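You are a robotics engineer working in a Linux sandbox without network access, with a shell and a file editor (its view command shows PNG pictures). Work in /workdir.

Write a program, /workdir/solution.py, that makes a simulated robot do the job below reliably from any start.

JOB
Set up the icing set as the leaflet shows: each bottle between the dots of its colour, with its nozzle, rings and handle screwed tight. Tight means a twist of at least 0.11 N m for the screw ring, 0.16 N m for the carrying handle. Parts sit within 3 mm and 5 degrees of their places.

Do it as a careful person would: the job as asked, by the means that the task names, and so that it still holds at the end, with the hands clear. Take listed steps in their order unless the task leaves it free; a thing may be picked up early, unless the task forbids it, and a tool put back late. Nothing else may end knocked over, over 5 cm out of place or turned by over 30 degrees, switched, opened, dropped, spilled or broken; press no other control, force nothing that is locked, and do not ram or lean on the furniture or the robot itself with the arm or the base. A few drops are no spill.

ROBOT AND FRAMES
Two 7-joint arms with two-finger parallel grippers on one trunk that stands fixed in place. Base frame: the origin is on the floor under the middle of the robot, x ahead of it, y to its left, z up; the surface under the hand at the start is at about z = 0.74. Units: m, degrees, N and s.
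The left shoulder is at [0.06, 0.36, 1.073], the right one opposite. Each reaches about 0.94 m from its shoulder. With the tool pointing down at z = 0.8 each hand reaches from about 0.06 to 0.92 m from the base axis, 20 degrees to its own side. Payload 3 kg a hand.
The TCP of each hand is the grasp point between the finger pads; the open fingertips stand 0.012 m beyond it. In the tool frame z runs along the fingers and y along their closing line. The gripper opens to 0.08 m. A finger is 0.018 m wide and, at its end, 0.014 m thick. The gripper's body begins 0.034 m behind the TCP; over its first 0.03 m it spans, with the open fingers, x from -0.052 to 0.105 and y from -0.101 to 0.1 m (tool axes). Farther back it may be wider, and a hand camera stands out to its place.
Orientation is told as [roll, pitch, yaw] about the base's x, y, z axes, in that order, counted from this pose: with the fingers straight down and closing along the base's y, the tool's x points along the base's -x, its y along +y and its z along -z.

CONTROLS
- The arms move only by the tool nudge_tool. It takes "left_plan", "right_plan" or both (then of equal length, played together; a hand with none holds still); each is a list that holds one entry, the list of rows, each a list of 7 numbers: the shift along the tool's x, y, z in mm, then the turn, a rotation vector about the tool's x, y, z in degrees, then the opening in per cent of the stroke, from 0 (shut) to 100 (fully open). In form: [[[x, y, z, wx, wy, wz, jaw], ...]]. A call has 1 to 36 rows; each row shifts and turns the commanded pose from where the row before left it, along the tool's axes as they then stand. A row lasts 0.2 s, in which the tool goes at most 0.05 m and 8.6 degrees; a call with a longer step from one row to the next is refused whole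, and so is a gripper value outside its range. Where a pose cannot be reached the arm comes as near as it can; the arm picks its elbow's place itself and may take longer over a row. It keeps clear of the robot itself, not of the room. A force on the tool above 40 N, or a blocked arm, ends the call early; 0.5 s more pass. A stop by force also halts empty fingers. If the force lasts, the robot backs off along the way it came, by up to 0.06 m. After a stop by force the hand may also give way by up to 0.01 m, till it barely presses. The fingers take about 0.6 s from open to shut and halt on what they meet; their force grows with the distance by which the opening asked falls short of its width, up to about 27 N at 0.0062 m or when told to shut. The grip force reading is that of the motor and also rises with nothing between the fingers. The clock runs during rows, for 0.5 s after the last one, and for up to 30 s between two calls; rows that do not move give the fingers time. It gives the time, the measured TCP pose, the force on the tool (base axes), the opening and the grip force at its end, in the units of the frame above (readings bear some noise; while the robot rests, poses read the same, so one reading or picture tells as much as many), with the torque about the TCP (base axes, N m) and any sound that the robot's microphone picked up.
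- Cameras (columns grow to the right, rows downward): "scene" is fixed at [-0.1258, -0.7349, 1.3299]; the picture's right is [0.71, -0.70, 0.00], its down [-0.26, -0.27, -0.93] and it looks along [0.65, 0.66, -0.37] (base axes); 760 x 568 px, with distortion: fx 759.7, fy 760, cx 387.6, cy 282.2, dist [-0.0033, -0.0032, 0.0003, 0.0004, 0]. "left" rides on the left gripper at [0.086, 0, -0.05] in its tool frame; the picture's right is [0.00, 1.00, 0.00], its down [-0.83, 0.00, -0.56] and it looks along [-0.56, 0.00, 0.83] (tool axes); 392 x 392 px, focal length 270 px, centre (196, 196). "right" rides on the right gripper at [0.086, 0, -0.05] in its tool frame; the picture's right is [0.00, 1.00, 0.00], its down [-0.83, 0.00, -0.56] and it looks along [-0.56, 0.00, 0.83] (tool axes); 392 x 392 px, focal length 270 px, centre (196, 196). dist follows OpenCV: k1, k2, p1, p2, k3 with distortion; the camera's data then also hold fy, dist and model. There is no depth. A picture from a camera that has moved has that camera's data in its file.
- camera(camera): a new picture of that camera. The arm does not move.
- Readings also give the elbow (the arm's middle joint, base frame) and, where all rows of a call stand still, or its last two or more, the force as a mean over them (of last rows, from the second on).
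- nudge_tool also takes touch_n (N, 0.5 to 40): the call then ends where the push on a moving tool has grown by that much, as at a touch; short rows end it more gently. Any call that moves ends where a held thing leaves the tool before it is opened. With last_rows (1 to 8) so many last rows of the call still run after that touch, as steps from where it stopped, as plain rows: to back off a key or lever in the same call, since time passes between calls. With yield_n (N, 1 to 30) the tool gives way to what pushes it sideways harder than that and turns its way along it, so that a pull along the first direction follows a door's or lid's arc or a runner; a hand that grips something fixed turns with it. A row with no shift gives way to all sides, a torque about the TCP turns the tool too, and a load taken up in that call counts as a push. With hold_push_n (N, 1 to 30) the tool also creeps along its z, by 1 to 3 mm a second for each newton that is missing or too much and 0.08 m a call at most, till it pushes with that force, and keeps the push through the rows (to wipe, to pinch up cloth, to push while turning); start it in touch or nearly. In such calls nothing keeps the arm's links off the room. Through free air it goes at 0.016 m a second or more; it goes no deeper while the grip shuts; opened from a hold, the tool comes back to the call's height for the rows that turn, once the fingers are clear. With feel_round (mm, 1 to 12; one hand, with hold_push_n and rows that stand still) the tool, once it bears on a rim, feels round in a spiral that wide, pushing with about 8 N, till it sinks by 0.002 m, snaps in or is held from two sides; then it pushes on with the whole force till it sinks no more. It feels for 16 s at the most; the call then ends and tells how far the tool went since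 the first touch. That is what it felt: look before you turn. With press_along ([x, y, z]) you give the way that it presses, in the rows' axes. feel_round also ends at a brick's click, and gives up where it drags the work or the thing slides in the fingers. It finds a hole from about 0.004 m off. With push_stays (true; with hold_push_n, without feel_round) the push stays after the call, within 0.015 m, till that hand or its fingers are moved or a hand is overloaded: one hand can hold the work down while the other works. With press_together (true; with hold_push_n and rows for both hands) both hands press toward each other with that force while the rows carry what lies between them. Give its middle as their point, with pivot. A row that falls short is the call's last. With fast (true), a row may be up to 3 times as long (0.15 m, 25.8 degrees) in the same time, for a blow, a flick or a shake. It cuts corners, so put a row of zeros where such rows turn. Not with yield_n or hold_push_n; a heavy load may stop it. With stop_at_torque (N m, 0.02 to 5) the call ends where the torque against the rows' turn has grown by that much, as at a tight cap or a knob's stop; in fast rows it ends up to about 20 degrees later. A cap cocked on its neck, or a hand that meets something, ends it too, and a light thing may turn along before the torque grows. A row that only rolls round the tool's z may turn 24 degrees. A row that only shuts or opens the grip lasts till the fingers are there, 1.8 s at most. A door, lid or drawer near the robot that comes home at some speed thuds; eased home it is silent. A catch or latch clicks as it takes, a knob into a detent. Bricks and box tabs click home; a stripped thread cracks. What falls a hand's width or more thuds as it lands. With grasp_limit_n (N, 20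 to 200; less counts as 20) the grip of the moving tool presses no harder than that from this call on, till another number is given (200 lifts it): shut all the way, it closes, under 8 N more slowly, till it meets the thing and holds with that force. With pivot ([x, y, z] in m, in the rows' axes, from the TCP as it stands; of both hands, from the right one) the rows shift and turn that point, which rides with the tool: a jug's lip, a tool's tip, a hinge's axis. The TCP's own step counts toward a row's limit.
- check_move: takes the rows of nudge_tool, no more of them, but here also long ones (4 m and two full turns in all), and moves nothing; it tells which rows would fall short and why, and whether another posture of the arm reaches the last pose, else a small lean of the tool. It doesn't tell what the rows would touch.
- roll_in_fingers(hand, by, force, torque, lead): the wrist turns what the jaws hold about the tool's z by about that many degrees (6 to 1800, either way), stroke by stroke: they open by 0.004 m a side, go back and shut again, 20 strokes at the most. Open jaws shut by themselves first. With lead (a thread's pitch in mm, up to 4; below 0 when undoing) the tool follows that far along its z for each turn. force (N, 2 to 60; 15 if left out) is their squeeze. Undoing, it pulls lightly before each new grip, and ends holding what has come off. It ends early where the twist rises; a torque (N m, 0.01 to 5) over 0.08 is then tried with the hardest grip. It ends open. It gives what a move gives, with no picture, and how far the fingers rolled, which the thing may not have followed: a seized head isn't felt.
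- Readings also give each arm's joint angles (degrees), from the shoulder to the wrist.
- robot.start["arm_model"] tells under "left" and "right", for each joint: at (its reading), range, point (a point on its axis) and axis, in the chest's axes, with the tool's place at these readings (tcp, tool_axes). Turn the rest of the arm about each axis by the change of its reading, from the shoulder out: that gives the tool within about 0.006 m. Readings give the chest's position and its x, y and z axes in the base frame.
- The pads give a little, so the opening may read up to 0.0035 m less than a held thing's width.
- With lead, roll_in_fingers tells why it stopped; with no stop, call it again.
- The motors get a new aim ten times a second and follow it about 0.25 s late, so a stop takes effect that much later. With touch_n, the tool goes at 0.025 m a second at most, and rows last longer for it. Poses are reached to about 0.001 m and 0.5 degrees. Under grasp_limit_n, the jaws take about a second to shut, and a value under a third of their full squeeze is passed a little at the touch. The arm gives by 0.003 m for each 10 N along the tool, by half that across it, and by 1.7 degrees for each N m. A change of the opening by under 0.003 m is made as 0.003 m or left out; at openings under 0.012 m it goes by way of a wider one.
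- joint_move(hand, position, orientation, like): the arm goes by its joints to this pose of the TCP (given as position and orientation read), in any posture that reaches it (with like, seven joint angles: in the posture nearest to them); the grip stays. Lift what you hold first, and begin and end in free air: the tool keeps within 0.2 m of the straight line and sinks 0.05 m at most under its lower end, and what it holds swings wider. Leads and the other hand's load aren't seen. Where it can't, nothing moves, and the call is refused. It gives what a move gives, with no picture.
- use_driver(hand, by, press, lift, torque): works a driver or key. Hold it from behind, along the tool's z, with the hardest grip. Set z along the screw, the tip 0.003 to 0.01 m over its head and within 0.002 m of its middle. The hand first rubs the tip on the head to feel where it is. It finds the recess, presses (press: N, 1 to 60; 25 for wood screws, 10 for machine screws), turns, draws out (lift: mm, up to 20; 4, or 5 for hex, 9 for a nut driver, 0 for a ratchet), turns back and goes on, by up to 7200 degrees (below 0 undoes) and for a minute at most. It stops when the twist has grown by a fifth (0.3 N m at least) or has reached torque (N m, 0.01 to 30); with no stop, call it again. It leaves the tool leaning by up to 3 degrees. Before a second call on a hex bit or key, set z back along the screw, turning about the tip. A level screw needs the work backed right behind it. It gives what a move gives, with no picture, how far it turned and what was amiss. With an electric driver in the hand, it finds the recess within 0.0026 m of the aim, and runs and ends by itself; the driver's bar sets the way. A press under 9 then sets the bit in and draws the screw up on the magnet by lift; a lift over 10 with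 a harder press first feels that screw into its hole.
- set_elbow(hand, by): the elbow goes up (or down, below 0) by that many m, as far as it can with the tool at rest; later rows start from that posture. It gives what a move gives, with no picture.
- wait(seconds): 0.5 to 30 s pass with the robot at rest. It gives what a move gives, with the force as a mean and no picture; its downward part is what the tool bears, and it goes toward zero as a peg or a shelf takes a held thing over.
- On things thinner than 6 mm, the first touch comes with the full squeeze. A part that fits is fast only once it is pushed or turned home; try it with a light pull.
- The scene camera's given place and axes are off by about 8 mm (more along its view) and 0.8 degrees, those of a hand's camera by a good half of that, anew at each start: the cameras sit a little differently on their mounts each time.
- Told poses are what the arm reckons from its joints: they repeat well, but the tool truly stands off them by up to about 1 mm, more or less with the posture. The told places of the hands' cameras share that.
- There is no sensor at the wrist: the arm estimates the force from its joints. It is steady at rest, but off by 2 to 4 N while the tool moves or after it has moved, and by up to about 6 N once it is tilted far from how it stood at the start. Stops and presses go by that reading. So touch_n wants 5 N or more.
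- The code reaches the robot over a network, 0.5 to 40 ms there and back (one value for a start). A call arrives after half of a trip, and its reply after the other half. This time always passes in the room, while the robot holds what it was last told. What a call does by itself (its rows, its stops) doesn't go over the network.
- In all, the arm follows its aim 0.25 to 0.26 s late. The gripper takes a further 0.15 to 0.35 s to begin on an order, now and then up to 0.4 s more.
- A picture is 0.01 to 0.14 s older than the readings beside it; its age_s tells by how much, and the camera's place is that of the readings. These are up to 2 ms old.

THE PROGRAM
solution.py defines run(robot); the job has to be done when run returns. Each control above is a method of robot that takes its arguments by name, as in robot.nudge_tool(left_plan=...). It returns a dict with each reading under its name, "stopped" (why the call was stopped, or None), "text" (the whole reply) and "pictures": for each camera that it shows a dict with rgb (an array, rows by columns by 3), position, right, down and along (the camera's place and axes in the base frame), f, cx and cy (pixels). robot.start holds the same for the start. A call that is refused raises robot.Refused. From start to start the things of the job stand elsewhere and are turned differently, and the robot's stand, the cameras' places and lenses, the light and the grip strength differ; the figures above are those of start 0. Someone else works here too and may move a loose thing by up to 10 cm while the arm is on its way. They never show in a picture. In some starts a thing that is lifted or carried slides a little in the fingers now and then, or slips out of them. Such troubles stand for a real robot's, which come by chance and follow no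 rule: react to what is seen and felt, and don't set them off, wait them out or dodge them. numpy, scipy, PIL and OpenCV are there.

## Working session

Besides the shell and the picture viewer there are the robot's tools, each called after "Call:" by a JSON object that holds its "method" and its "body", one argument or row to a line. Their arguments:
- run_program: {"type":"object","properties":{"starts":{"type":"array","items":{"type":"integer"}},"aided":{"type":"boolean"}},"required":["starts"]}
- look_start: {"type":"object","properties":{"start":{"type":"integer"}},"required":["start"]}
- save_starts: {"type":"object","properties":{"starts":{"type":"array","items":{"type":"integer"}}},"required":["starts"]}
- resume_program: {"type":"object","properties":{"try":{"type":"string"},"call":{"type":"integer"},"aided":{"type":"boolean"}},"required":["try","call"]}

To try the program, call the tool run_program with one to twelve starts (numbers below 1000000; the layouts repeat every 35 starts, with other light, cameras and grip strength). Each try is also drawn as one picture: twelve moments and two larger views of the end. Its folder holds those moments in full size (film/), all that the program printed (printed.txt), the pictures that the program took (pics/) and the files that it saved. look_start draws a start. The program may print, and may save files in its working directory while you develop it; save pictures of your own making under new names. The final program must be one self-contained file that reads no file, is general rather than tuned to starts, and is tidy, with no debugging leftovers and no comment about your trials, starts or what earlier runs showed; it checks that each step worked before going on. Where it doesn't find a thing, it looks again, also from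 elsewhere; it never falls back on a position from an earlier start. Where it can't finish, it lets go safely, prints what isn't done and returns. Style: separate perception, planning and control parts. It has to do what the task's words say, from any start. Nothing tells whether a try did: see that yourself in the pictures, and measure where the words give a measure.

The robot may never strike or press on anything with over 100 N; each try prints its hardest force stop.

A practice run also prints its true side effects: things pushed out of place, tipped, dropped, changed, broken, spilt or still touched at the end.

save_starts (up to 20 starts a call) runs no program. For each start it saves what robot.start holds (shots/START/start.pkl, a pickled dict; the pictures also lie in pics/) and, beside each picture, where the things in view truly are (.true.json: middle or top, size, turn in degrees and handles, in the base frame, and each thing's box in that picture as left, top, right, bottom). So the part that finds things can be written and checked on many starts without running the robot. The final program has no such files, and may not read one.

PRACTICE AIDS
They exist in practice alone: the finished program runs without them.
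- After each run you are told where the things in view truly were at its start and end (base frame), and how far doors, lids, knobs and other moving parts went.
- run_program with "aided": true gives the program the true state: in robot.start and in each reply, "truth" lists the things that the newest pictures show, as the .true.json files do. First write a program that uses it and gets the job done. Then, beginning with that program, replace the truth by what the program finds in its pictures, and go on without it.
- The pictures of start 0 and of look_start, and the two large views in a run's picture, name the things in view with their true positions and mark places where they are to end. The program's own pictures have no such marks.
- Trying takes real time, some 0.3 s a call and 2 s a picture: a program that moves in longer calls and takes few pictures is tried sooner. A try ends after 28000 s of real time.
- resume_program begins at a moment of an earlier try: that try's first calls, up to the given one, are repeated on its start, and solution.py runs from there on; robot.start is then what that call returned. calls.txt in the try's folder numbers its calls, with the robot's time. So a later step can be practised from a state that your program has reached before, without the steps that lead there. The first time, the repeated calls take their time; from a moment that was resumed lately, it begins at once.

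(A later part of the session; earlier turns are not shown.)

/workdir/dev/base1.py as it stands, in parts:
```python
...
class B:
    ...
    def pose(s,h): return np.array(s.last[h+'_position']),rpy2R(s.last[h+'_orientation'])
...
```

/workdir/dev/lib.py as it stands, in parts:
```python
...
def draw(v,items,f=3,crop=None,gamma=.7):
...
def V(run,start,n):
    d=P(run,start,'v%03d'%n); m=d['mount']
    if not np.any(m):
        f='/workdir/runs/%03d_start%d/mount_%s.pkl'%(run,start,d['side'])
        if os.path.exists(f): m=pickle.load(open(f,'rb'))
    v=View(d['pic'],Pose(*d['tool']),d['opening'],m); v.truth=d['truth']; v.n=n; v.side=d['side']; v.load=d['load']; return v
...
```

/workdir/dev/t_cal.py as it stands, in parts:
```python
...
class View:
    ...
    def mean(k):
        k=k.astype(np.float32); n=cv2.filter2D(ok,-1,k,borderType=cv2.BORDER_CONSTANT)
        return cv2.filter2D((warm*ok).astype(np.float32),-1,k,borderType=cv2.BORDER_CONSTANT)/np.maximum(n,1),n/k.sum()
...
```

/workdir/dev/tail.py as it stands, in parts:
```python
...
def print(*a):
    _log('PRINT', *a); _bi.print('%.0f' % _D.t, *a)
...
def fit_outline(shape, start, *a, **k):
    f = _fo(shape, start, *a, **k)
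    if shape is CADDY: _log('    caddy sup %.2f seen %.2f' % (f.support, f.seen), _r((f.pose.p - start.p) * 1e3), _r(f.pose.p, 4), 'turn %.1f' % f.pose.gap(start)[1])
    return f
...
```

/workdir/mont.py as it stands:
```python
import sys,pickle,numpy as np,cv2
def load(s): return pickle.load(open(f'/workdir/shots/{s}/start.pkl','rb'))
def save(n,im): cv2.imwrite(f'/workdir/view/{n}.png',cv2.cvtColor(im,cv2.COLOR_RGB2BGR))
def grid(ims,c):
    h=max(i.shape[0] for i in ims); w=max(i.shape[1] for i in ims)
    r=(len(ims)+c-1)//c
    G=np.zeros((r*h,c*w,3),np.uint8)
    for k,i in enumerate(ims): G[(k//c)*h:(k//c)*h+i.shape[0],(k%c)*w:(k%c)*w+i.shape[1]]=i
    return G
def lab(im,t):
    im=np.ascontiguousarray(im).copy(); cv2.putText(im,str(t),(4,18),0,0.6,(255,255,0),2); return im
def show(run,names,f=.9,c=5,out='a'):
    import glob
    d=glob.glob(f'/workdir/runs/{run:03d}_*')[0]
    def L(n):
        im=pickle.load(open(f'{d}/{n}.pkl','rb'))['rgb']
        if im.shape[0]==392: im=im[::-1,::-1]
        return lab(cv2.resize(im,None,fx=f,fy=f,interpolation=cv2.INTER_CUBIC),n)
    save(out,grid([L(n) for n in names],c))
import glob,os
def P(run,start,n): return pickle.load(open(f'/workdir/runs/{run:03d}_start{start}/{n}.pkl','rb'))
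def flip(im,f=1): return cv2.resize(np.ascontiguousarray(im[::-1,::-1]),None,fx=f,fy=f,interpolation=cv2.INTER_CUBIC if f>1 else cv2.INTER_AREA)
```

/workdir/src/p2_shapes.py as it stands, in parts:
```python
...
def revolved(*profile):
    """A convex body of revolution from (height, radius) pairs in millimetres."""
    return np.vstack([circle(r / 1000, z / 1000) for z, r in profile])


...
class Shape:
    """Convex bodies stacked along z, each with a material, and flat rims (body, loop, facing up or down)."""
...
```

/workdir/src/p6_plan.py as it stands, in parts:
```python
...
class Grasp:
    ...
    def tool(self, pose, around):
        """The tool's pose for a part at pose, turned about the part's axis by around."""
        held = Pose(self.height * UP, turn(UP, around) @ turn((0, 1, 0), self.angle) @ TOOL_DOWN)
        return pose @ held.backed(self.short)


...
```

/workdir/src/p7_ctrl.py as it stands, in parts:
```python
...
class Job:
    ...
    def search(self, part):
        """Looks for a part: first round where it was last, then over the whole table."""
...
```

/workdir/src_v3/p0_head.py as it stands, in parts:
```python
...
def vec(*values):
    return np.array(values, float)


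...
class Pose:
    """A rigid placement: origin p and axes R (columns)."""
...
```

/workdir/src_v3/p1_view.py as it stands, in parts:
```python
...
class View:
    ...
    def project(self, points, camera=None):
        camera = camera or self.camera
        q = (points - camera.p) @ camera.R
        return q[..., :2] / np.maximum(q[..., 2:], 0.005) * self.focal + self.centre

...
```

```bash
cd /workdir; for s in 33 13 27; do echo "== $s"; awk '/== screw_handle/{f=1} f' runs/016_start$s/log.txt | grep -v "  #[0-9]* view" | awk '/-- insert/{g=1} g' | sed -e "s/'//g" -e 's/, /,/g' -e 's/  */ /g' -e 's/STOP the twist at the wrist rose to the torque asked for/TORQ/'| cut -c1-200 | head -24; done
```

```text
== 33
 566.8 -- insert
 572.2 #183 nudge l 22 [0.5903,0.0927,0.9339] [0.0,-0.0,-70.0] F [1.9,0.3,-0.6] op 0.031 j6,19,22,117,-10,46,-37 
 572.2 TRUE carrying handle [0.59,0.092,0.873] yaw -54.0 tilt 0 was [0.399,-0.04,0.81]
 572.2 held handle 42 sup 0.73 base moved [0.5,0.5,-0.5] turn [-0.2,0.6,-0.0] at [0.5911,0.0916,0.8724] tilt 0.6 err [1.1,-0.4,-0.6] tilt 0
 572.2 caddy sup 0.80 seen 0.56 [-0.7,-0.7,-0.4] [0.59,0.0912,0.7406] turn 0.2
 572.2 caddy sup 0.80 seen 0.56 [0.5,0.5,-0.4] [0.59,0.0911,0.7406] turn 0.2
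 573.2 #185 nudge l 1 [0.5895,0.093,0.927] [0.0,-1.0,-70.0] F [0.8,-0.2,-1.1] op 0.031 j6,19,22,118,-9,45,-37 
 574.7 #186 nudge l 7 {touch_n: 6} [0.5891,0.0924,0.9199] [0.0,-1.0,-70.0] F [1.8,-0.7,0.1] op 0.031 j6,20,22,118,-10,44,-37 STOP stopped in row 5 (left hand): TOUCH 
 574.7 TOUCH handle [-0.1,-0.4,7.8]
 591.8 #187 nudge l 4 {hold_push_n: 8,feel_round: 4} [0.5894,0.0959,0.9147] [-0.0,-1.0,-70.0] F [-0.4,-0.7,6.1] op 0.0312 j6,20,21,118,-10,43,-37 {the left tool went since the first touch: [0.0002,0.0
 591.8 INSERTED handle [-0.3,2.4,2.6]
 593.1 #188 nudge l 1 [0.5893,0.0959,0.9147] [-0.0,-1.0,-70.0] F [1.2,-0.4,0.4] op 0.0502 j6,20,21,118,-10,43,-37 
 593.8 #189 nudge l 1 [0.5903,0.094,0.9108] [0.0,0.0,-70.0] F [1.7,-0.4,1.1] op 0.0502 j7,21,21,117,-11,44,-36 
 593.8 -- tighten handle
 596.7 #190 roll_ l {by: 720,force: 15,torque: 0.27,lead: 1.25} [0.5903,0.0938,0.9107] [0.0,0.0,-70.0] F [1.8,-0.3,1.0] op 0.0 j7,21,21,117,-11,44,-36 STOP the jaws are shut,and hold nothing {fingers 
 598.7 #191 roll_ l {by: 720,force: 15,torque: 0.27,lead: 1.25} [0.5903,0.0938,0.9107] [0.0,0.0,-70.0] F [1.8,-0.3,1.0] op 0.0 j7,21,21,117,-11,44,-36 STOP the jaws are shut,and hold nothing {fingers 
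 600.7 #192 roll_ l {by: 720,force: 15,torque: 0.27,lead: 1.25} [0.5903,0.0938,0.9107] [0.0,0.0,-70.0] F [1.7,-0.3,1.1] op 0.0 j7,21,21,117,-11,44,-36 STOP the jaws are shut,and hold nothing {fingers 
 602.7 #193 roll_ l {by: 720,force: 15,torque: 0.27,lead: 1.25} [0.5903,0.0938,0.9107] [0.0,0.0,-70.0] F [1.8,-0.3,1.0] op 0.0 j7,21,21,117,-11,44,-36 STOP the jaws are shut,and hold nothing {fingers 
 604.7 #194 roll_ l {by: 720,force: 15,torque: 0.27,lead: 1.25} [0.5903,0.0938,0.9107] [0.0,0.0,-70.0] F [1.8,-0.3,1.0] op 0.0 j7,21,21,117,-11,44,-36 STOP the jaws are shut,and hold nothing {fingers 
 606.7 #195 roll_ l {by: 720,force: 15,torque: 0.27,lead: 1.25} [0.5903,0.0938,0.9107] [0.0,0.0,-70.0] F [1.8,-0.4,1.0] op 0.0 j7,21,21,117,-11,44,-36 STOP the jaws are shut,and hold nothing {fingers 
 608.7 #196 roll_ l {by: 720,force: 15,torque: 0.27,lead: 1.25} [0.5903,0.0938,0.9107] [0.0,0.0,-70.0] F [1.8,-0.3,1.0] op 0.0 j7,21,21,117,-11,44,-36 STOP the jaws are shut,and hold nothing {fingers 
 610.7 #197 roll_ l {by: 720,force: 15,torque: 0.27,lead: 1.25} [0.5903,0.0938,0.9107] [0.0,0.0,-70.0] F [1.9,-0.3,1.0] op 0.0 j7,21,21,117,-11,44,-36 STOP the jaws are shut,and hold nothing {fingers 
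 612.8 #198 roll_ l {by: 720,force: 15,torque: 0.27,lead: 1.25} [0.5903,0.0938,0.9107] [0.0,0.0,-70.0] F [1.8,-0.3,1.0] op 0.0 j7,21,21,117,-11,44,-36 STOP the jaws are shut,and hold nothing {fingers 
 614.8 #199 roll_ l {by: 720,force: 15,torque: 0.27,lead: 1.25} [0.5903,0.0938,0.9107] [0.0,0.0,-70.0] F [1.8,-0.4,1.0] op 0.0 j7,21,21,117,-11,44,-36 STOP the jaws are shut,and hold nothing {fingers 
== 13
 688.9 -- insert
 694.0 #217 nudge l 21 [0.54,0.0858,0.9312] [0.0,-0.0,-70.0] F [-0.2,-0.5,-2.6] op 0.0307 j-22,19,53,125,-22,44,-25 
 694.0 TRUE carrying handle [0.54,0.084,0.872] yaw -167.0 tilt 0 was [0.403,-0.097,0.81]
 694.0 held handle 52 sup 0.73 base moved [-0.5,-1.9,-0.9] turn [0.7,0.3,-0.0] at [0.5396,0.0839,0.872] tilt 0.8 err [-0.4,-0.1,-0.0] tilt 0
 694.0 caddy sup 0.82 seen 0.45 [-0.0,-0.0,0.0] [0.5395,0.0843,0.7407] turn 0.2
 694.0 caddy sup 0.82 seen 0.45 [-0.0,-0.0,0.0] [0.5395,0.0843,0.7407] turn 0.2
 695.0 #219 nudge l 1 [0.5386,0.0862,0.9241] [1.0,-1.0,-70.0] F [-0.9,-1.0,-3.4] op 0.0307 j-22,19,52,126,-23,43,-25 
 696.3 #220 nudge l 7 {touch_n: 6} [0.5398,0.0868,0.9182] [1.0,-1.0,-70.0] F [-0.5,-0.6,-1.5] op 0.0307 j-21,20,51,126,-24,42,-24 STOP stopped in row 4 (left hand): TOUCH 
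 696.3 TOUCH handle [0.3,0.1,8.3]
 713.4 #221 nudge l 4 {hold_push_n: 8,feel_round: 4} [0.5402,0.0848,0.9144] [1.0,-1.0,-70.0] F [2.2,0.6,3.7] op 0.031 j-19,20,50,126,-24,41,-23 {the left tool went since the first touch: [0.0002,-0.00
 714.4 #222 nudge l 2 [0.538,0.0867,0.9279] [0.0,-0.0,-70.0] F [0.0,-0.7,-3.3] op 0.031 j-21,18,52,126,-21,44,-26 
 714.4 held handle 53 sup 0.53 base moved [1.6,-0.7,0.0] turn [0.5,0.3,-0.1] at [0.5373,0.086,0.8686] tilt 1.2 err [-0.7,-0.0,-4.4] tilt 1
 714.4 caddy sup 0.81 seen 0.43 [-0.0,0.2,-0.1] [0.5395,0.0845,0.7406] turn 0.0
 714.4 caddy sup 0.81 seen 0.43 [-0.0,0.2,-0.1] [0.5395,0.0845,0.7406] turn 0.0
 715.4 #224 nudge l 1 [0.5378,0.0857,0.9216] [1.0,-1.0,-70.0] F [-0.9,0.0,-2.7] op 0.031 j-20,19,51,127,-22,42,-25 
 716.8 #225 nudge l 7 {touch_n: 6} [0.5392,0.0857,0.9142] [1.0,-1.0,-70.0] F [-0.2,-0.8,-1.6] op 0.031 j-20,20,50,127,-24,41,-24 STOP stopped in row 5 (left hand): TOUCH 
 716.8 TOUCH handle [-1.0,-0.0,4.3]
 733.8 #226 nudge l 4 {hold_push_n: 8,feel_round: 4} [0.539,0.0857,0.9099] [1.0,-1.0,-71.0] F [-0.6,0.0,5.1] op 0.031 j-19,20,49,127,-24,40,-25 {the left tool went since the first touch: [-0.0003,0.00
 733.8 INSERTED handle [-0.3,0.1,0.0]
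 735.3 #227 nudge l 1 [0.5389,0.0857,0.9099] [1.0,-1.0,-71.0] F [-1.5,-0.3,-1.8] op 0.0499 j-18,20,48,127,-24,40,-25 
 736.1 #228 nudge l 1 [0.5381,0.0851,0.9078] [0.0,0.0,-69.0] F [-0.8,0.0,-0.7] op 0.0499 j-18,21,48,126,-23,42,-23 
 737.0 #229 nudge l 2 [0.5382,0.0851,0.908] [0.0,0.0,-69.0] F [-0.8,-0.1,-0.7] op 0.0499 j-18,21,48,126,-23,42,-23 
 737.0 -- tighten handle
 739.7 #230 roll_ l {by: 720,force: 15,torque: 0.27,lead: 1.25} [0.538,0.0848,0.9081] [-0.0,0.0,-69.0] F [0.0,0.9,-2.4] op 0.0 j-18,21,48,126,-23,42,-24 STOP the jaws are shut,and hold nothing {finger
== 27
 725.0 -- insert
 730.8 #228 nudge l 24 [0.6986,0.1575,0.9308] [0.0,-0.0,-60.0] F [0.6,3.2,-0.5] op 0.0309 j-2,32,23,98,-14,53,-34 
 730.8 TRUE carrying handle [0.698,0.158,0.872] yaw 155.0 tilt 1 was [0.477,0.019,0.81]
 730.8 held handle 52 sup 0.74 base moved [0.6,-1.4,-1.8] turn [0.9,0.2,-0.0] at [0.6986,0.1571,0.8723] tilt 0.8 err [0.6,-0.9,0.3] tilt 1
 730.8 caddy sup 0.80 seen 0.44 [0.4,0.2,0.4] [0.6994,0.1581,0.7408] turn 0.1
 730.8 caddy sup 0.80 seen 0.44 [0.4,0.2,0.4] [0.6994,0.1581,0.7408] turn 0.1
 731.8 #230 nudge l 1 [0.6992,0.1576,0.9232] [1.0,-1.0,-60.0] F [-0.8,3.0,0.7] op 0.0309 j-2,32,22,99,-15,51,-33 
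 733.3 #231 nudge l 7 {touch_n: 6} [0.6995,0.1575,0.918] [1.0,-1.0,-60.0] F [1.0,2.9,0.5] op 0.0309 j-2,32,22,99,-16,51,-33 STOP stopped in row 5 (left hand): TOUCH 
 733.3 TOUCH handle [1.1,-0.4,8.6]
 750.5 #232 nudge l 4 {hold_push_n: 8,feel_round: 4} [0.6997,0.1585,0.9139] [1.0,-1.0,-61.0] F [1.4,2.0,6.6] op 0.0309 j-2,32,22,100,-16,50,-34 {the left tool went since the first touch: [-0.0003,0.00
 751.4 #233 nudge l 2 [0.6978,0.1585,0.9248] [0.0,-0.0,-60.0] F [-1.3,2.6,-0.5] op 0.0309 j-2,32,22,99,-15,52,-33 
 752.3 #234 nudge l 2 [0.6977,0.1585,0.9256] [0.0,-0.0,-60.0] F [-1.1,2.9,-0.5] op 0.0309 j-2,32,22,99,-14,52,-33 
 753.3 #235 nudge l 2 [0.6989,0.1579,0.9303] [0.0,-1.0,-60.0] F [-1.6,2.9,-1.0] op 0.0309 j-2,31,22,99,-14,52,-34 
 753.3 held handle 53 sup 0.57 base moved [-1.6,-1.4,-1.4] turn [0.6,-0.9,-0.0] at [0.6993,0.1567,0.8732] tilt 1.5 err [0.3,-1.3,-1.8] tilt 1
 753.3 caddy sup 0.77 seen 0.44 [0.1,0.2,0.0] [0.6995,0.1582,0.7409] turn 0.2
 753.3 caddy sup 0.77 seen 0.44 [0.1,0.2,0.0] [0.6995,0.1582,0.7409] turn 0.2
 754.2 #237 nudge l 1 [0.6988,0.1578,0.9219] [1.0,0.0,-60.0] F [-0.4,0.9,0.0] op 0.0309 j-1,32,22,99,-16,51,-33 
 756.0 #238 nudge l 7 {touch_n: 6} [0.6994,0.1579,0.9139] [1.0,0.0,-60.0] F [-0.3,1.7,-0.3] op 0.0309 j-1,33,21,99,-16,50,-33 STOP stopped in row 6 (left hand): TOUCH 
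 756.0 TOUCH handle [0.6,-0.6,5.9]
 773.1 #239 nudge l 4 {hold_push_n: 8,feel_round: 4} [0.7009,0.1582,0.9095] [1.0,0.0,-60.0] F [-4.1,2.1,5.1] op 0.0309 j-0,33,21,98,-16,51,-33 {the left tool went since the first touch: [0.0014,0.0006
 773.1 INSERTED handle [1.6,0.2,1.5]
 774.7 #240 nudge l 1 [0.701,0.1584,0.9095] [1.0,0.0,-60.0] F [-2.2,1.7,-1.1] op 0.05 j-0,33,21,98,-16,50,-33 
 775.4 #241 nudge l 1 [0.7012,0.1572,0.9098] [0.0,-0.0,-60.0] F [-0.3,2.6,0.4] op 0.05 j-1,33,21,98,-15,51,-33 {heard: thud}
 775.4 -- tighten handle
```

```bash
cd /workdir; for f in runs/01[346]_start*/log.txt; do echo "== $f"; awk '/== screw_handle/{f=1} f' $f | awk '/-- insert/{g=1} /-- tighten/{g=0} g' | grep "TOUCH h\|INSERTED\|held h\|feel_round\|TRUE" | sed -e "s/'//g" -e 's/, /,/g' -e 's/  */ /g' -e 's/ j[-0-9,]* / /' -e 's/the .* tool went since the first touch//' -e 's/{hold_push_n: 8,feel_round: 4}/FR/' -e 's/was .*//' | cut -c1-175; done 2>&1 | head -120
```

```text
== runs/013_start1/log.txt
== runs/013_start2/log.txt
 538.9 TRUE carrying handle [0.597,0.047,0.871] yaw -67.0 tilt 0 
 538.9 held handle 40 sup 0.83 base moved [0.8,0.4,-0.8] turn [-0.1,0.5,-0.0] at [0.5969,0.0476,0.871] tilt 0.8 err [-0.1,0.6,-0.0] tilt 0
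 541.7 INSERTED handle [0.1,-0.2,-0.4]
 680.9 TRUE carrying handle [0.598,0.048,0.845] yaw -67.0 tilt 0 
== runs/013_start3/log.txt
 584.8 TRUE carrying handle [0.621,0.166,0.872] yaw 133.0 tilt 1 
 584.8 held handle 44 sup 0.86 base moved [-0.2,1.6,-0.5] turn [-0.7,0.5,-0.0] at [0.6211,0.1664,0.8714] tilt 0.9 err [0.1,0.4,-0.6] tilt 1
 587.7 INSERTED handle [1.9,-0.2,-1.0]
 709.9 TRUE carrying handle [0.62,0.167,0.845] yaw 133.0 tilt 0 
== runs/013_start5/log.txt
 567.0 TRUE carrying handle [0.624,0.103,0.874] yaw -59.0 tilt 0 
 567.0 held handle 41 sup 0.88 base moved [0.8,0.6,-1.6] turn [-0.2,0.5,0.0] at [0.6242,0.1032,0.8737] tilt 0.8 err [0.2,0.2,-0.3] tilt 0
 570.1 INSERTED handle [-0.6,-0.1,-0.6]
 706.6 TRUE carrying handle [0.627,0.105,0.845] yaw -60.0 tilt 0 
== runs/014_start0/log.txt
== runs/014_start1/log.txt
 538.8 TRUE carrying handle [0.568,0.213,0.874] yaw -71.0 tilt 0 
 538.8 held handle 40 sup 0.86 base moved [0.6,0.2,-1.9] turn [-0.1,0.1,-0.1] at [0.5681,0.2136,0.8742] tilt 0.2 err [0.1,0.6,0.2] tilt 0
 541.9 INSERTED handle [-0.2,0.9,-0.5]
== runs/014_start10/log.txt
 697.2 TRUE carrying handle [0.445,-0.014,0.754] yaw -59.0 tilt 87 
 733.5 TRUE carrying handle [0.48,0.022,0.841] yaw 8.0 tilt 1 
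 733.5 held handle 58 sup 0.82 base moved [0.2,-0.1,0.2] turn [0.0,0.1,0.3] at [0.4801,0.0206,0.8404] tilt 0.4 err [0.1,-1.4,-0.6] tilt 1
 747.8 TRUE carrying handle [0.479,0.021,0.81] yaw 8.0 tilt 0 
 760.3 TRUE carrying handle [0.722,0.114,0.873] yaw 17.0 tilt 0 
 760.3 held handle 60 sup 0.80 base moved [0.4,0.2,-0.9] turn [-0.2,0.4,-0.0] at [0.7218,0.112,0.8727] tilt 0.6 err [-0.2,-2.0,-0.3] tilt 0
 763.4 INSERTED handle [0.4,-0.8,-0.9]
== runs/014_start4/log.txt
== runs/014_start6/log.txt
== runs/014_start7/log.txt
 604.0 TRUE carrying handle [0.648,0.084,0.873] yaw -56.0 tilt 1 
 604.0 held handle 46 sup 0.83 base moved [0.7,0.6,-0.3] turn [-0.3,0.4,-0.1] at [0.648,0.0848,0.8722] tilt 0.3 err [0.0,0.8,-0.8] tilt 1
 607.0 INSERTED handle [0.0,1.4,-1.2]
== runs/014_start8/log.txt
== runs/014_start9/log.txt
 581.3 TRUE carrying handle [0.618,0.103,0.872] yaw -154.0 tilt 0 
 581.3 held handle 44 sup 0.81 base moved [0.4,0.2,-0.8] turn [-0.4,0.6,-0.1] at [0.6182,0.1018,0.8713] tilt 0.6 err [0.2,-1.2,-0.7] tilt 0
 584.2 INSERTED handle [0.4,-1.3,-1.0]
== runs/016_start11/log.txt
== runs/016_start13/log.txt
 694.0 TRUE carrying handle [0.54,0.084,0.872] yaw -167.0 tilt 0 
 694.0 held handle 52 sup 0.73 base moved [-0.5,-1.9,-0.9] turn [0.7,0.3,-0.0] at [0.5396,0.0839,0.872] tilt 0.8 err [-0.4,-0.1,-0.0] tilt 0
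 696.3 TOUCH handle [0.3,0.1,8.3]
 713.4 #221 nudge l 4 FR [0.5402,0.0848,0.9144] [1.0,-1.0,-70.0] F [2.2,0.6,3.7] op 0.031 {: [0.0002,-0.0017,-0.0039]}
 714.4 held handle 53 sup 0.53 base moved [1.6,-0.7,0.0] turn [0.5,0.3,-0.1] at [0.5373,0.086,0.8686] tilt 1.2 err [-0.7,-0.0,-4.4] tilt 1
 716.8 TOUCH handle [-1.0,-0.0,4.3]
 733.8 #226 nudge l 4 FR [0.539,0.0857,0.9099] [1.0,-1.0,-71.0] F [-0.6,0.0,5.1] op 0.031 {: [-0.0003,0.0002,-0.0042]}
 733.8 INSERTED handle [-0.3,0.1,0.0]
1101.0 TRUE carrying handle [0.539,0.084,0.873] yaw 57.0 tilt 1 
1101.0 held handle 69 sup 0.74 base moved [1.5,-0.9,-1.8] turn [0.4,0.7,0.1] at [0.5384,0.0845,0.873] tilt 0.6 err [-0.6,0.5,-0.0] tilt 1
1103.7 TOUCH handle [1.5,-0.3,8.4]
1120.8 #394 nudge l 4 FR [0.5427,0.0865,0.9142] [0.0,-1.0,-70.0] F [-1.6,-0.6,8.2] op 0.031 {: [0.0022,0.0025,-0.0043]}
1123.8 held handle 70 sup 0.45 base moved [-1.5,-1.1,0.1] turn [0.4,-1.0,-0.1] at [0.5394,0.0833,0.8721] tilt 1.1 err [0.4,0.3,-3.9] tilt 2
1126.8 INSERTED handle [-0.3,-0.4,-4.4]
== runs/016_start18/log.txt
 594.3 TRUE carrying handle [0.612,0.089,0.871] yaw 51.0 tilt 0 
 594.3 held handle 44 sup 0.71 base moved [1.4,-0.0,-0.9] turn [0.2,0.8,0.0] at [0.6121,0.0883,0.8698] tilt 0.8 err [0.1,-0.7,-1.2] tilt 0
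 597.1 INSERTED handle [-0.3,1.2,-0.5]
== runs/016_start20/log.txt
 670.8 TRUE carrying handle [0.704,0.08,0.872] yaw -14.0 tilt 0 
 670.8 held handle 52 sup 0.70 base moved [1.9,0.5,-1.1] turn [0.0,1.0,-0.0] at [0.7045,0.0808,0.872] tilt 1.2 err [0.5,0.8,-0.0] tilt 0
 673.1 TOUCH handle [0.4,-0.1,8.4]
 690.2 #232 nudge l 4 FR [0.7042,0.081,0.9164] [0.0,-1.0,-71.0] F [0.0,1.6,6.5] op 0.0308 {: [0.0003,-0.0003,-0.0031]}
 693.2 held handle 53 sup 0.46 base moved [-0.2,-1.0,-1.4] turn [0.4,-0.4,0.0] at [0.7035,0.0807,0.8731] tilt 0.9 err [0.5,0.7,-1.9] tilt 1
 696.4 INSERTED handle [-0.1,-0.2,-1.6]
== runs/016_start25/log.txt
 624.4 TRUE carrying handle [0.627,0.204,0.873] yaw -13.0 tilt 1 
 624.4 held handle 45 sup 0.73 base moved [1.3,-0.1,-1.9] turn [0.2,0.8,-0.1] at [0.6282,0.2052,0.8727] tilt 0.9 err [1.2,1.2,-0.3] tilt 1
 627.5 INSERTED handle [0.4,-1.6,-1.0]
== runs/016_start26/log.txt
 677.5 TRUE carrying handle [0.726,0.193,0.87] yaw 126.0 tilt 0 
 677.5 held handle 51 sup 0.73 base moved [1.0,-1.3,1.6] turn [0.7,0.9,-0.0] at [0.7264,0.1918,0.8691] tilt 1.0 err [0.4,-1.2,-0.9] tilt 0
 680.4 INSERTED handle [0.6,-1.4,-1.1]
== runs/016_start27/log.txt
 730.8 TRUE carrying handle [0.698,0.158,0.872] yaw 155.0 tilt 1 
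 730.8 held handle 52 sup 0.74 base moved [0.6,-1.4,-1.8] turn [0.9,0.2,-0.0] at [0.6986,0.1571,0.8723] tilt 0.8 err [0.6,-0.9,0.3] tilt 1
 733.3 TOUCH handle [1.1,-0.4,8.6]
 750.5 #232 nudge l 4 FR [0.6997,0.1585,0.9139] [1.0,-1.0,-61.0] F [1.4,2.0,6.6] op 0.0309 {: [-0.0003,0.0006,-0.0039]}
 753.3 held handle 53 sup 0.57 base moved [-1.6,-1.4,-1.4] turn [0.6,-0.9,-0.0] at [0.6993,0.1567,0.8732] tilt 1.5 err [0.3,-1.3,-1.8] tilt 1
 756.0 TOUCH handle [0.6,-0.6,5.9]
 773.1 #239 nudge l 4 FR [0.7009,0.1582,0.9095] [1.0,0.0,-60.0] F [-4.1,2.1,5.1] op 0.0309 {: [0.0014,0.0006,-0.0043]}
 773.1 INSERTED handle [1.6,0.2,1.5]
== runs/016_start3/log.txt
 622.2 TRUE carrying handle [0.621,0.167,0.872] yaw 131.0 tilt 1 
 622.2 held handle 44 sup 0.76 base moved [0.8,3.8,-0.7] turn [-1.5,0.9,0.1] at [0.6218,0.1678,0.8708] tilt 1.7 err [0.8,0.8,-1.2] tilt 1
 625.1 INSERTED handle [1.4,-1.0,-0.8]
== runs/016_start33/log.txt
 572.2 TRUE carrying handle [0.59,0.092,0.873] yaw -54.0 tilt 0 
 572.2 held handle 42 sup 0.73 base moved [0.5,0.5,-0.5] turn [-0.2,0.6,-0.0] at [0.5911,0.0916,0.8724] tilt 0.6 err [1.1,-0.4,-0.6] tilt 0
 574.7 TOUCH handle [-0.1,-0.4,7.8]
 591.8 #187 nudge l 4 FR [0.5894,0.0959,0.9147] [-0.0,-1.0,-70.0] F [-0.4,-0.7,6.1] op 0.0312 {: [0.0002,0.0033,-0.0051]}
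 591.8 INSERTED handle [-0.3,2.4,2.6]
== runs/016_start4/log.txt
 636.5 TRUE carrying handle [0.608,0.092,0.871] yaw 119.0 tilt 0 
 636.5 held handle 44 sup 0.74 base moved [1.9,-0.6,-0.6] turn [0.2,0.8,-0.0] at [0.6075,0.0921,0.8706] tilt 1.0 err [-0.5,0.1,-0.4] tilt 0
 639.4 INSERTED handle [1.2,0.9,-0.9]
== runs/016_start6/log.txt
 559.3 TRUE carrying handle [0.62,0.105,0.872] yaw -92.0 tilt 0 
 559.3 held handle 42 sup 0.70 base moved [1.1,0.1,-1.0] turn [-0.0,0.6,-0.0] at [0.6202,0.1057,0.8717] tilt 0.8 err [0.2,0.7,-0.3] tilt 0
 561.9 TOUCH handle [0.6,-0.4,6.9]
 579.4 #183 nudge r 4 FR [0.6201,0.1071,0.9097] [-1.0,-1.0,79.0] F [2.4,-9.7,8.0] op 0.0306 {: [-0.0002,0.0002,-0.0001]}
 579.4 INSERTED handle [0.2,0.3,-0.9]
== runs/016_start8/log.txt
```

```bash
cd /workdir/dev; cat > t_hh.py <<'E'
from lib import *
def mk(rf,zf,rc,zc,rs,zs=None):
    return Shape([revolved((0,rf),(zf,rf),(zc,rc),(zs or zc+1,rs)),revolved((zs or zc+1,rs),(112,rs)),revolved((112,7),(118,16.1),(137,16.1),(140,13.2))],["steel","steel","wood"],step=.02)
VS=[(13,2,40),(13,3,44),(13,5,41),(14,1,40),(14,10,60),(14,7,46),(14,9,44),(16,13,52),(16,27,52),(16,33,42),(16,20,52),(16,18,44),(16,25,45),(16,6,42),(16,4,44)]
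VS=[V(*x) for x in VS]
def fit(sh,v):
    g=Pose(*v.load[2:]); return fit_outline(sh,v.tool@g,[v],vec(0.001, 0.0006, 0.0015, 0.4, 1.5, 0.7),7.0,v.tool.p,v.tool.R,held=True)
if __name__=='__main__':
    def score(sh): return np.mean([fit(sh,v).support for v in VS])
    base=dict(rf=11,zf=3,rc=6,zc=20,rs=4.5)
    for it in range(2):
      for k,vals in dict(rs=(4,4.5,5,5.5),rf=(10,10.5,11,11.5,12,12.5),zf=(1,3,5),rc=(5.5,6,6.5,7,7.5),zc=(16,18,20,22)).items():
        sc=[score(mk(**{**base,k:v})) for v in vals]; print(k,vals,np.round(sc,3)); base[k]=vals[int(np.argmax(sc))]
    print(base); sh=mk(**base); ims=[]
    for v in VS[3:11]:
        f=fit(sh,v); im=draw(v,[(sh,f.pose)],5,None,.8); c=(v.project(f.pose.p)+.5)*5; c=392*5-c
        ims.append(cv2.getRectSubPix(im,(400,560),(float(c[0]),float(c[1])-90)))
    save('a',grid(ims,4))
E
python t_hh.py
```

```text
rs (4, 4.5, 5, 5.5) [0.697 0.728 0.826 0.697]
rf (10, 10.5, 11, 11.5, 12, 12.5) [0.815 0.82  0.826 0.828 0.832 0.82 ]
zf (1, 3, 5) [0.827 0.832 0.83 ]
rc (5.5, 6, 6.5, 7, 7.5) [0.831 0.832 0.833 0.834 0.832]
zc (16, 18, 20, 22) [0.831 0.833 0.834 0.831]
rs (4, 4.5, 5, 5.5) [0.683 0.715 0.834 0.723]
rf (10, 10.5, 11, 11.5, 12, 12.5) [0.806 0.814 0.823 0.831 0.834 0.819]
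zf (1, 3, 5) [0.832 0.834 0.832]
rc (5.5, 6, 6.5, 7, 7.5) [0.831 0.832 0.833 0.834 0.832]
zc (16, 18, 20, 22) [0.831 0.833 0.834 0.831]
{'rf': 12, 'zf': 3, 'rc': 7, 'zc': 20, 'rs': 5}
```

View /workdir/view/a.png

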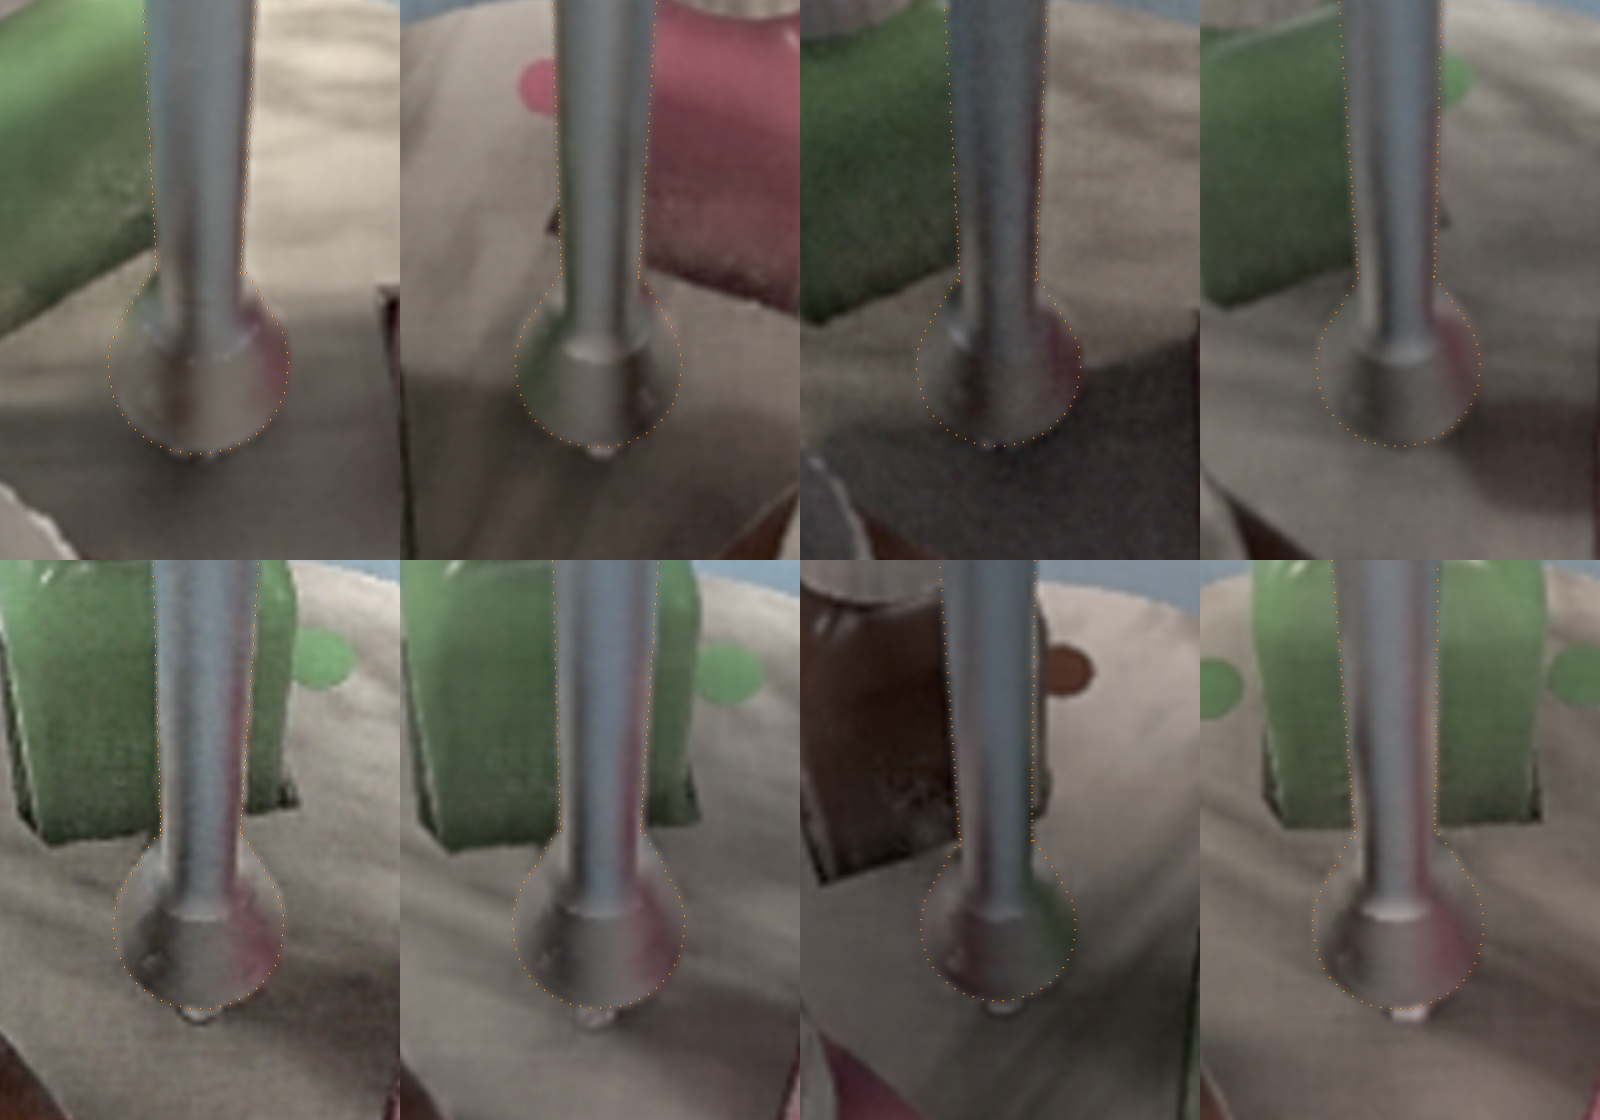

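```bash
cd /workdir; grep -h -A3 "    TOUCH [^h]" runs/01[0-46]_start*/log.txt | grep -v "  #[0-9]* view" | sed -e "s/'//g" -e 's/, /,/g' -e 's/  */ /g' -e 's/ j[-0-9,]* / /' -e 's/the .* tool went since the first touch//' -e 's/{hold_push_n: 8,feel_round: 4}/FR/' | cut -c1-150 | head -50; grep -h INSERTED runs/01[346]_start*/log.txt | python -c "
import sys,re,numpy as np,collections
D=collections.defaultdict(list)
for l in sys.stdin:
    m=re.search(r'(\w+) (\[.*\])',l); D[m[1]].append(eval(m[2]))
for k,v in D.items():
    v=np.array(v); print(k,len(v),'lateral',np.percentile(np.hypot(v[:,0],v[:,1]),[50,90,100]).round(1),'z',np.percentile(v[:,2],[0,10,50,90,100]).round(1))
"
```

```text
 76.2 TOUCH pink bottle [0.4,0.6,3.3]
 93.2 #36 nudge l 4 FR [0.6221,0.2202,0.8246] [0.0,2.0,-85.0] F [0.0,0.0,8.5] op 0.0437 {: [-0.0001,0.0001,-0.0001]}
 94.5 #37 nudge l 4 [0.6216,0.2201,0.8828] [0.0,0.0,-85.0] F [2.1,-0.6,-2.1] op 0.0437 
--
 220.6 TOUCH silver nozzle [-0.2,0.5,5.9]
 226.1 #119 nudge l 4 FR [0.5432,0.1654,0.8651] [-0.0,-13.0,170.0] F [0.6,1.1,0.1] op 0.0164 STOP stopped in row 4 (left hand): it sank and bears agai
 226.1 INSERTED silver nozzle [-2.6,1.1,-1.1]
 227.2 #120 nudge l 1 [0.5432,0.1653,0.8651] [-0.0,-13.0,170.0] F [0.6,1.1,-0.1] op 0.0346 
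--
 68.0 TOUCH pink bottle [0.3,-0.2,24.5]
 71.5 #36 nudge l 4 FR [0.5425,0.0487,0.8211] [0.0,8.0,-90.0] F [-0.9,-0.6,0.7] op 0.0439 STOP stopped in row 4 (left hand): it sank and bears again,o
 71.5 INSERTED pink bottle [-0.4,0.1,0.8]
 72.5 #37 nudge l 1 [0.5425,0.0487,0.8213] [0.0,8.0,-90.0] F [-1.0,-0.4,1.9] op 0.0568 
--
 200.5 TOUCH silver nozzle [0.1,0.4,5.8]
 207.4 #110 nudge r 4 FR [0.6162,0.0512,0.8642] [0.0,-14.0,90.0] F [0.8,0.0,-0.8] op 0.016 STOP stopped in row 4 (right hand): it sank and bears again
 207.4 INSERTED silver nozzle [0.7,3.3,-1.4]
 208.5 #111 nudge r 1 [0.6162,0.0512,0.8641] [0.0,-14.0,90.0] F [0.9,-0.2,-1.0] op 0.034 
--
 154.9 TOUCH gold nozzle [-0.4,0.3,7.2]
 172.4 #75 nudge l 4 FR [0.5027,0.2594,0.8634] [0.0,1.0,-60.0] F [1.0,0.9,7.0] op 0.0163 {: [-0.001,0.0021,-0.0011]}
 172.4 INSERTED gold nozzle [-0.9,1.6,-0.7]
 174.4 #76 nudge l 1 [0.5025,0.2593,0.8633] [0.0,1.0,-60.0] F [0.8,1.5,-1.4] op 0.0343 
--
 188.5 TOUCH silver nozzle [-0.2,-0.2,6.1]
 195.5 #101 nudge l 4 FR [0.5405,0.1665,0.8653] [0.0,-14.0,170.0] F [2.4,-0.6,1.3] op 0.0164 STOP stopped in row 4 (left hand): it sank and bears agai
 195.5 INSERTED silver nozzle [-2.2,1.4,-1.0]
 196.7 #102 nudge l 1 [0.5405,0.1665,0.8653] [0.0,-14.0,170.0] F [2.3,-0.2,0.2] op 0.0346 
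--
 71.0 TOUCH pink bottle [-0.2,-0.7,23.5]
 89.8 #36 nudge l 4 FR [0.7195,0.0557,0.821] [-0.0,1.0,-91.0] F [-0.1,4.9,7.0] op 0.0438 {: [-0.0002,-0.0009,0.0002]}
 89.8 INSERTED pink bottle [-0.6,-0.3,0.9]
 91.7 #37 nudge l 1 [0.7195,0.0558,0.821] [-0.0,1.0,-91.0] F [-0.3,0.3,-0.9] op 0.0568 
--
 232.6 TOUCH silver nozzle [-0.1,0.6,2.7]
 249.8 #117 nudge r 4 FR [0.6746,0.1433,0.8657] [-0.0,-14.0,71.0] F [1.0,1.4,5.2] op 0.0162 {: [0.0018,0.0009,-0.0017]}
 249.8 INSERTED silver nozzle [1.9,1.9,1.2]
 251.3 #118 nudge r 1 [0.6746,0.1431,0.8657] [-0.0,-14.0,71.0] F [1.2,0.4,-1.6] op 0.0342 
--
 78.8 TOUCH pink bottle [-0.0,0.1,23.8]
 83.3 #36 nudge l 4 FR [0.5537,0.0989,0.8201] [0.0,8.0,-94.0] F [0.4,1.7,0.6] op 0.0439 STOP stopped in row 4 (left hand): it sank and bears again,or 
 83.3 INSERTED pink bottle [-0.1,-0.1,0.5]
 84.4 #37 nudge l 1 [0.5537,0.0989,0.8202] [0.0,8.0,-94.0] F [0.5,1.2,0.0] op 0.0568 
--
 103.1 TOUCH chocolate bottle [1.3,-0.4,23.0]
 123.0 #54 nudge l 4 FR [0.6021,0.1649,0.8205] [0.0,-0.0,-27.0] F [2.3,-3.7,1.9] op 0.0437 {: [0.001,-0.0007,-0.0001]}
 123.0 INSERTED chocolate bottle [2.6,-0.7,0.3]
 124.3 #55 nudge l 1 [0.602,0.165,0.8204] [0.0,-0.0,-27.0] F [0.5,-1.4,-0.1] op 0.0566 
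--
 88.1 TOUCH pink bottle [0.4,-0.4,24.2]
bottle 70 lateral [0.6 1.1 3.8] z [-0.3  0.1  0.6  1.   1.3]
nozzle 66 lateral [0.6 1.2 3.4] z [-2.6 -0.1  1.   1.6  2.1]
ring 62 lateral [0.5 1.3 2.3] z [-3.8 -2.6 -1.   1.6  2.7]
handle 18 lateral [1.3 1.8 2.4] z [-4.4 -1.3 -0.9  0.5  2.6]
```

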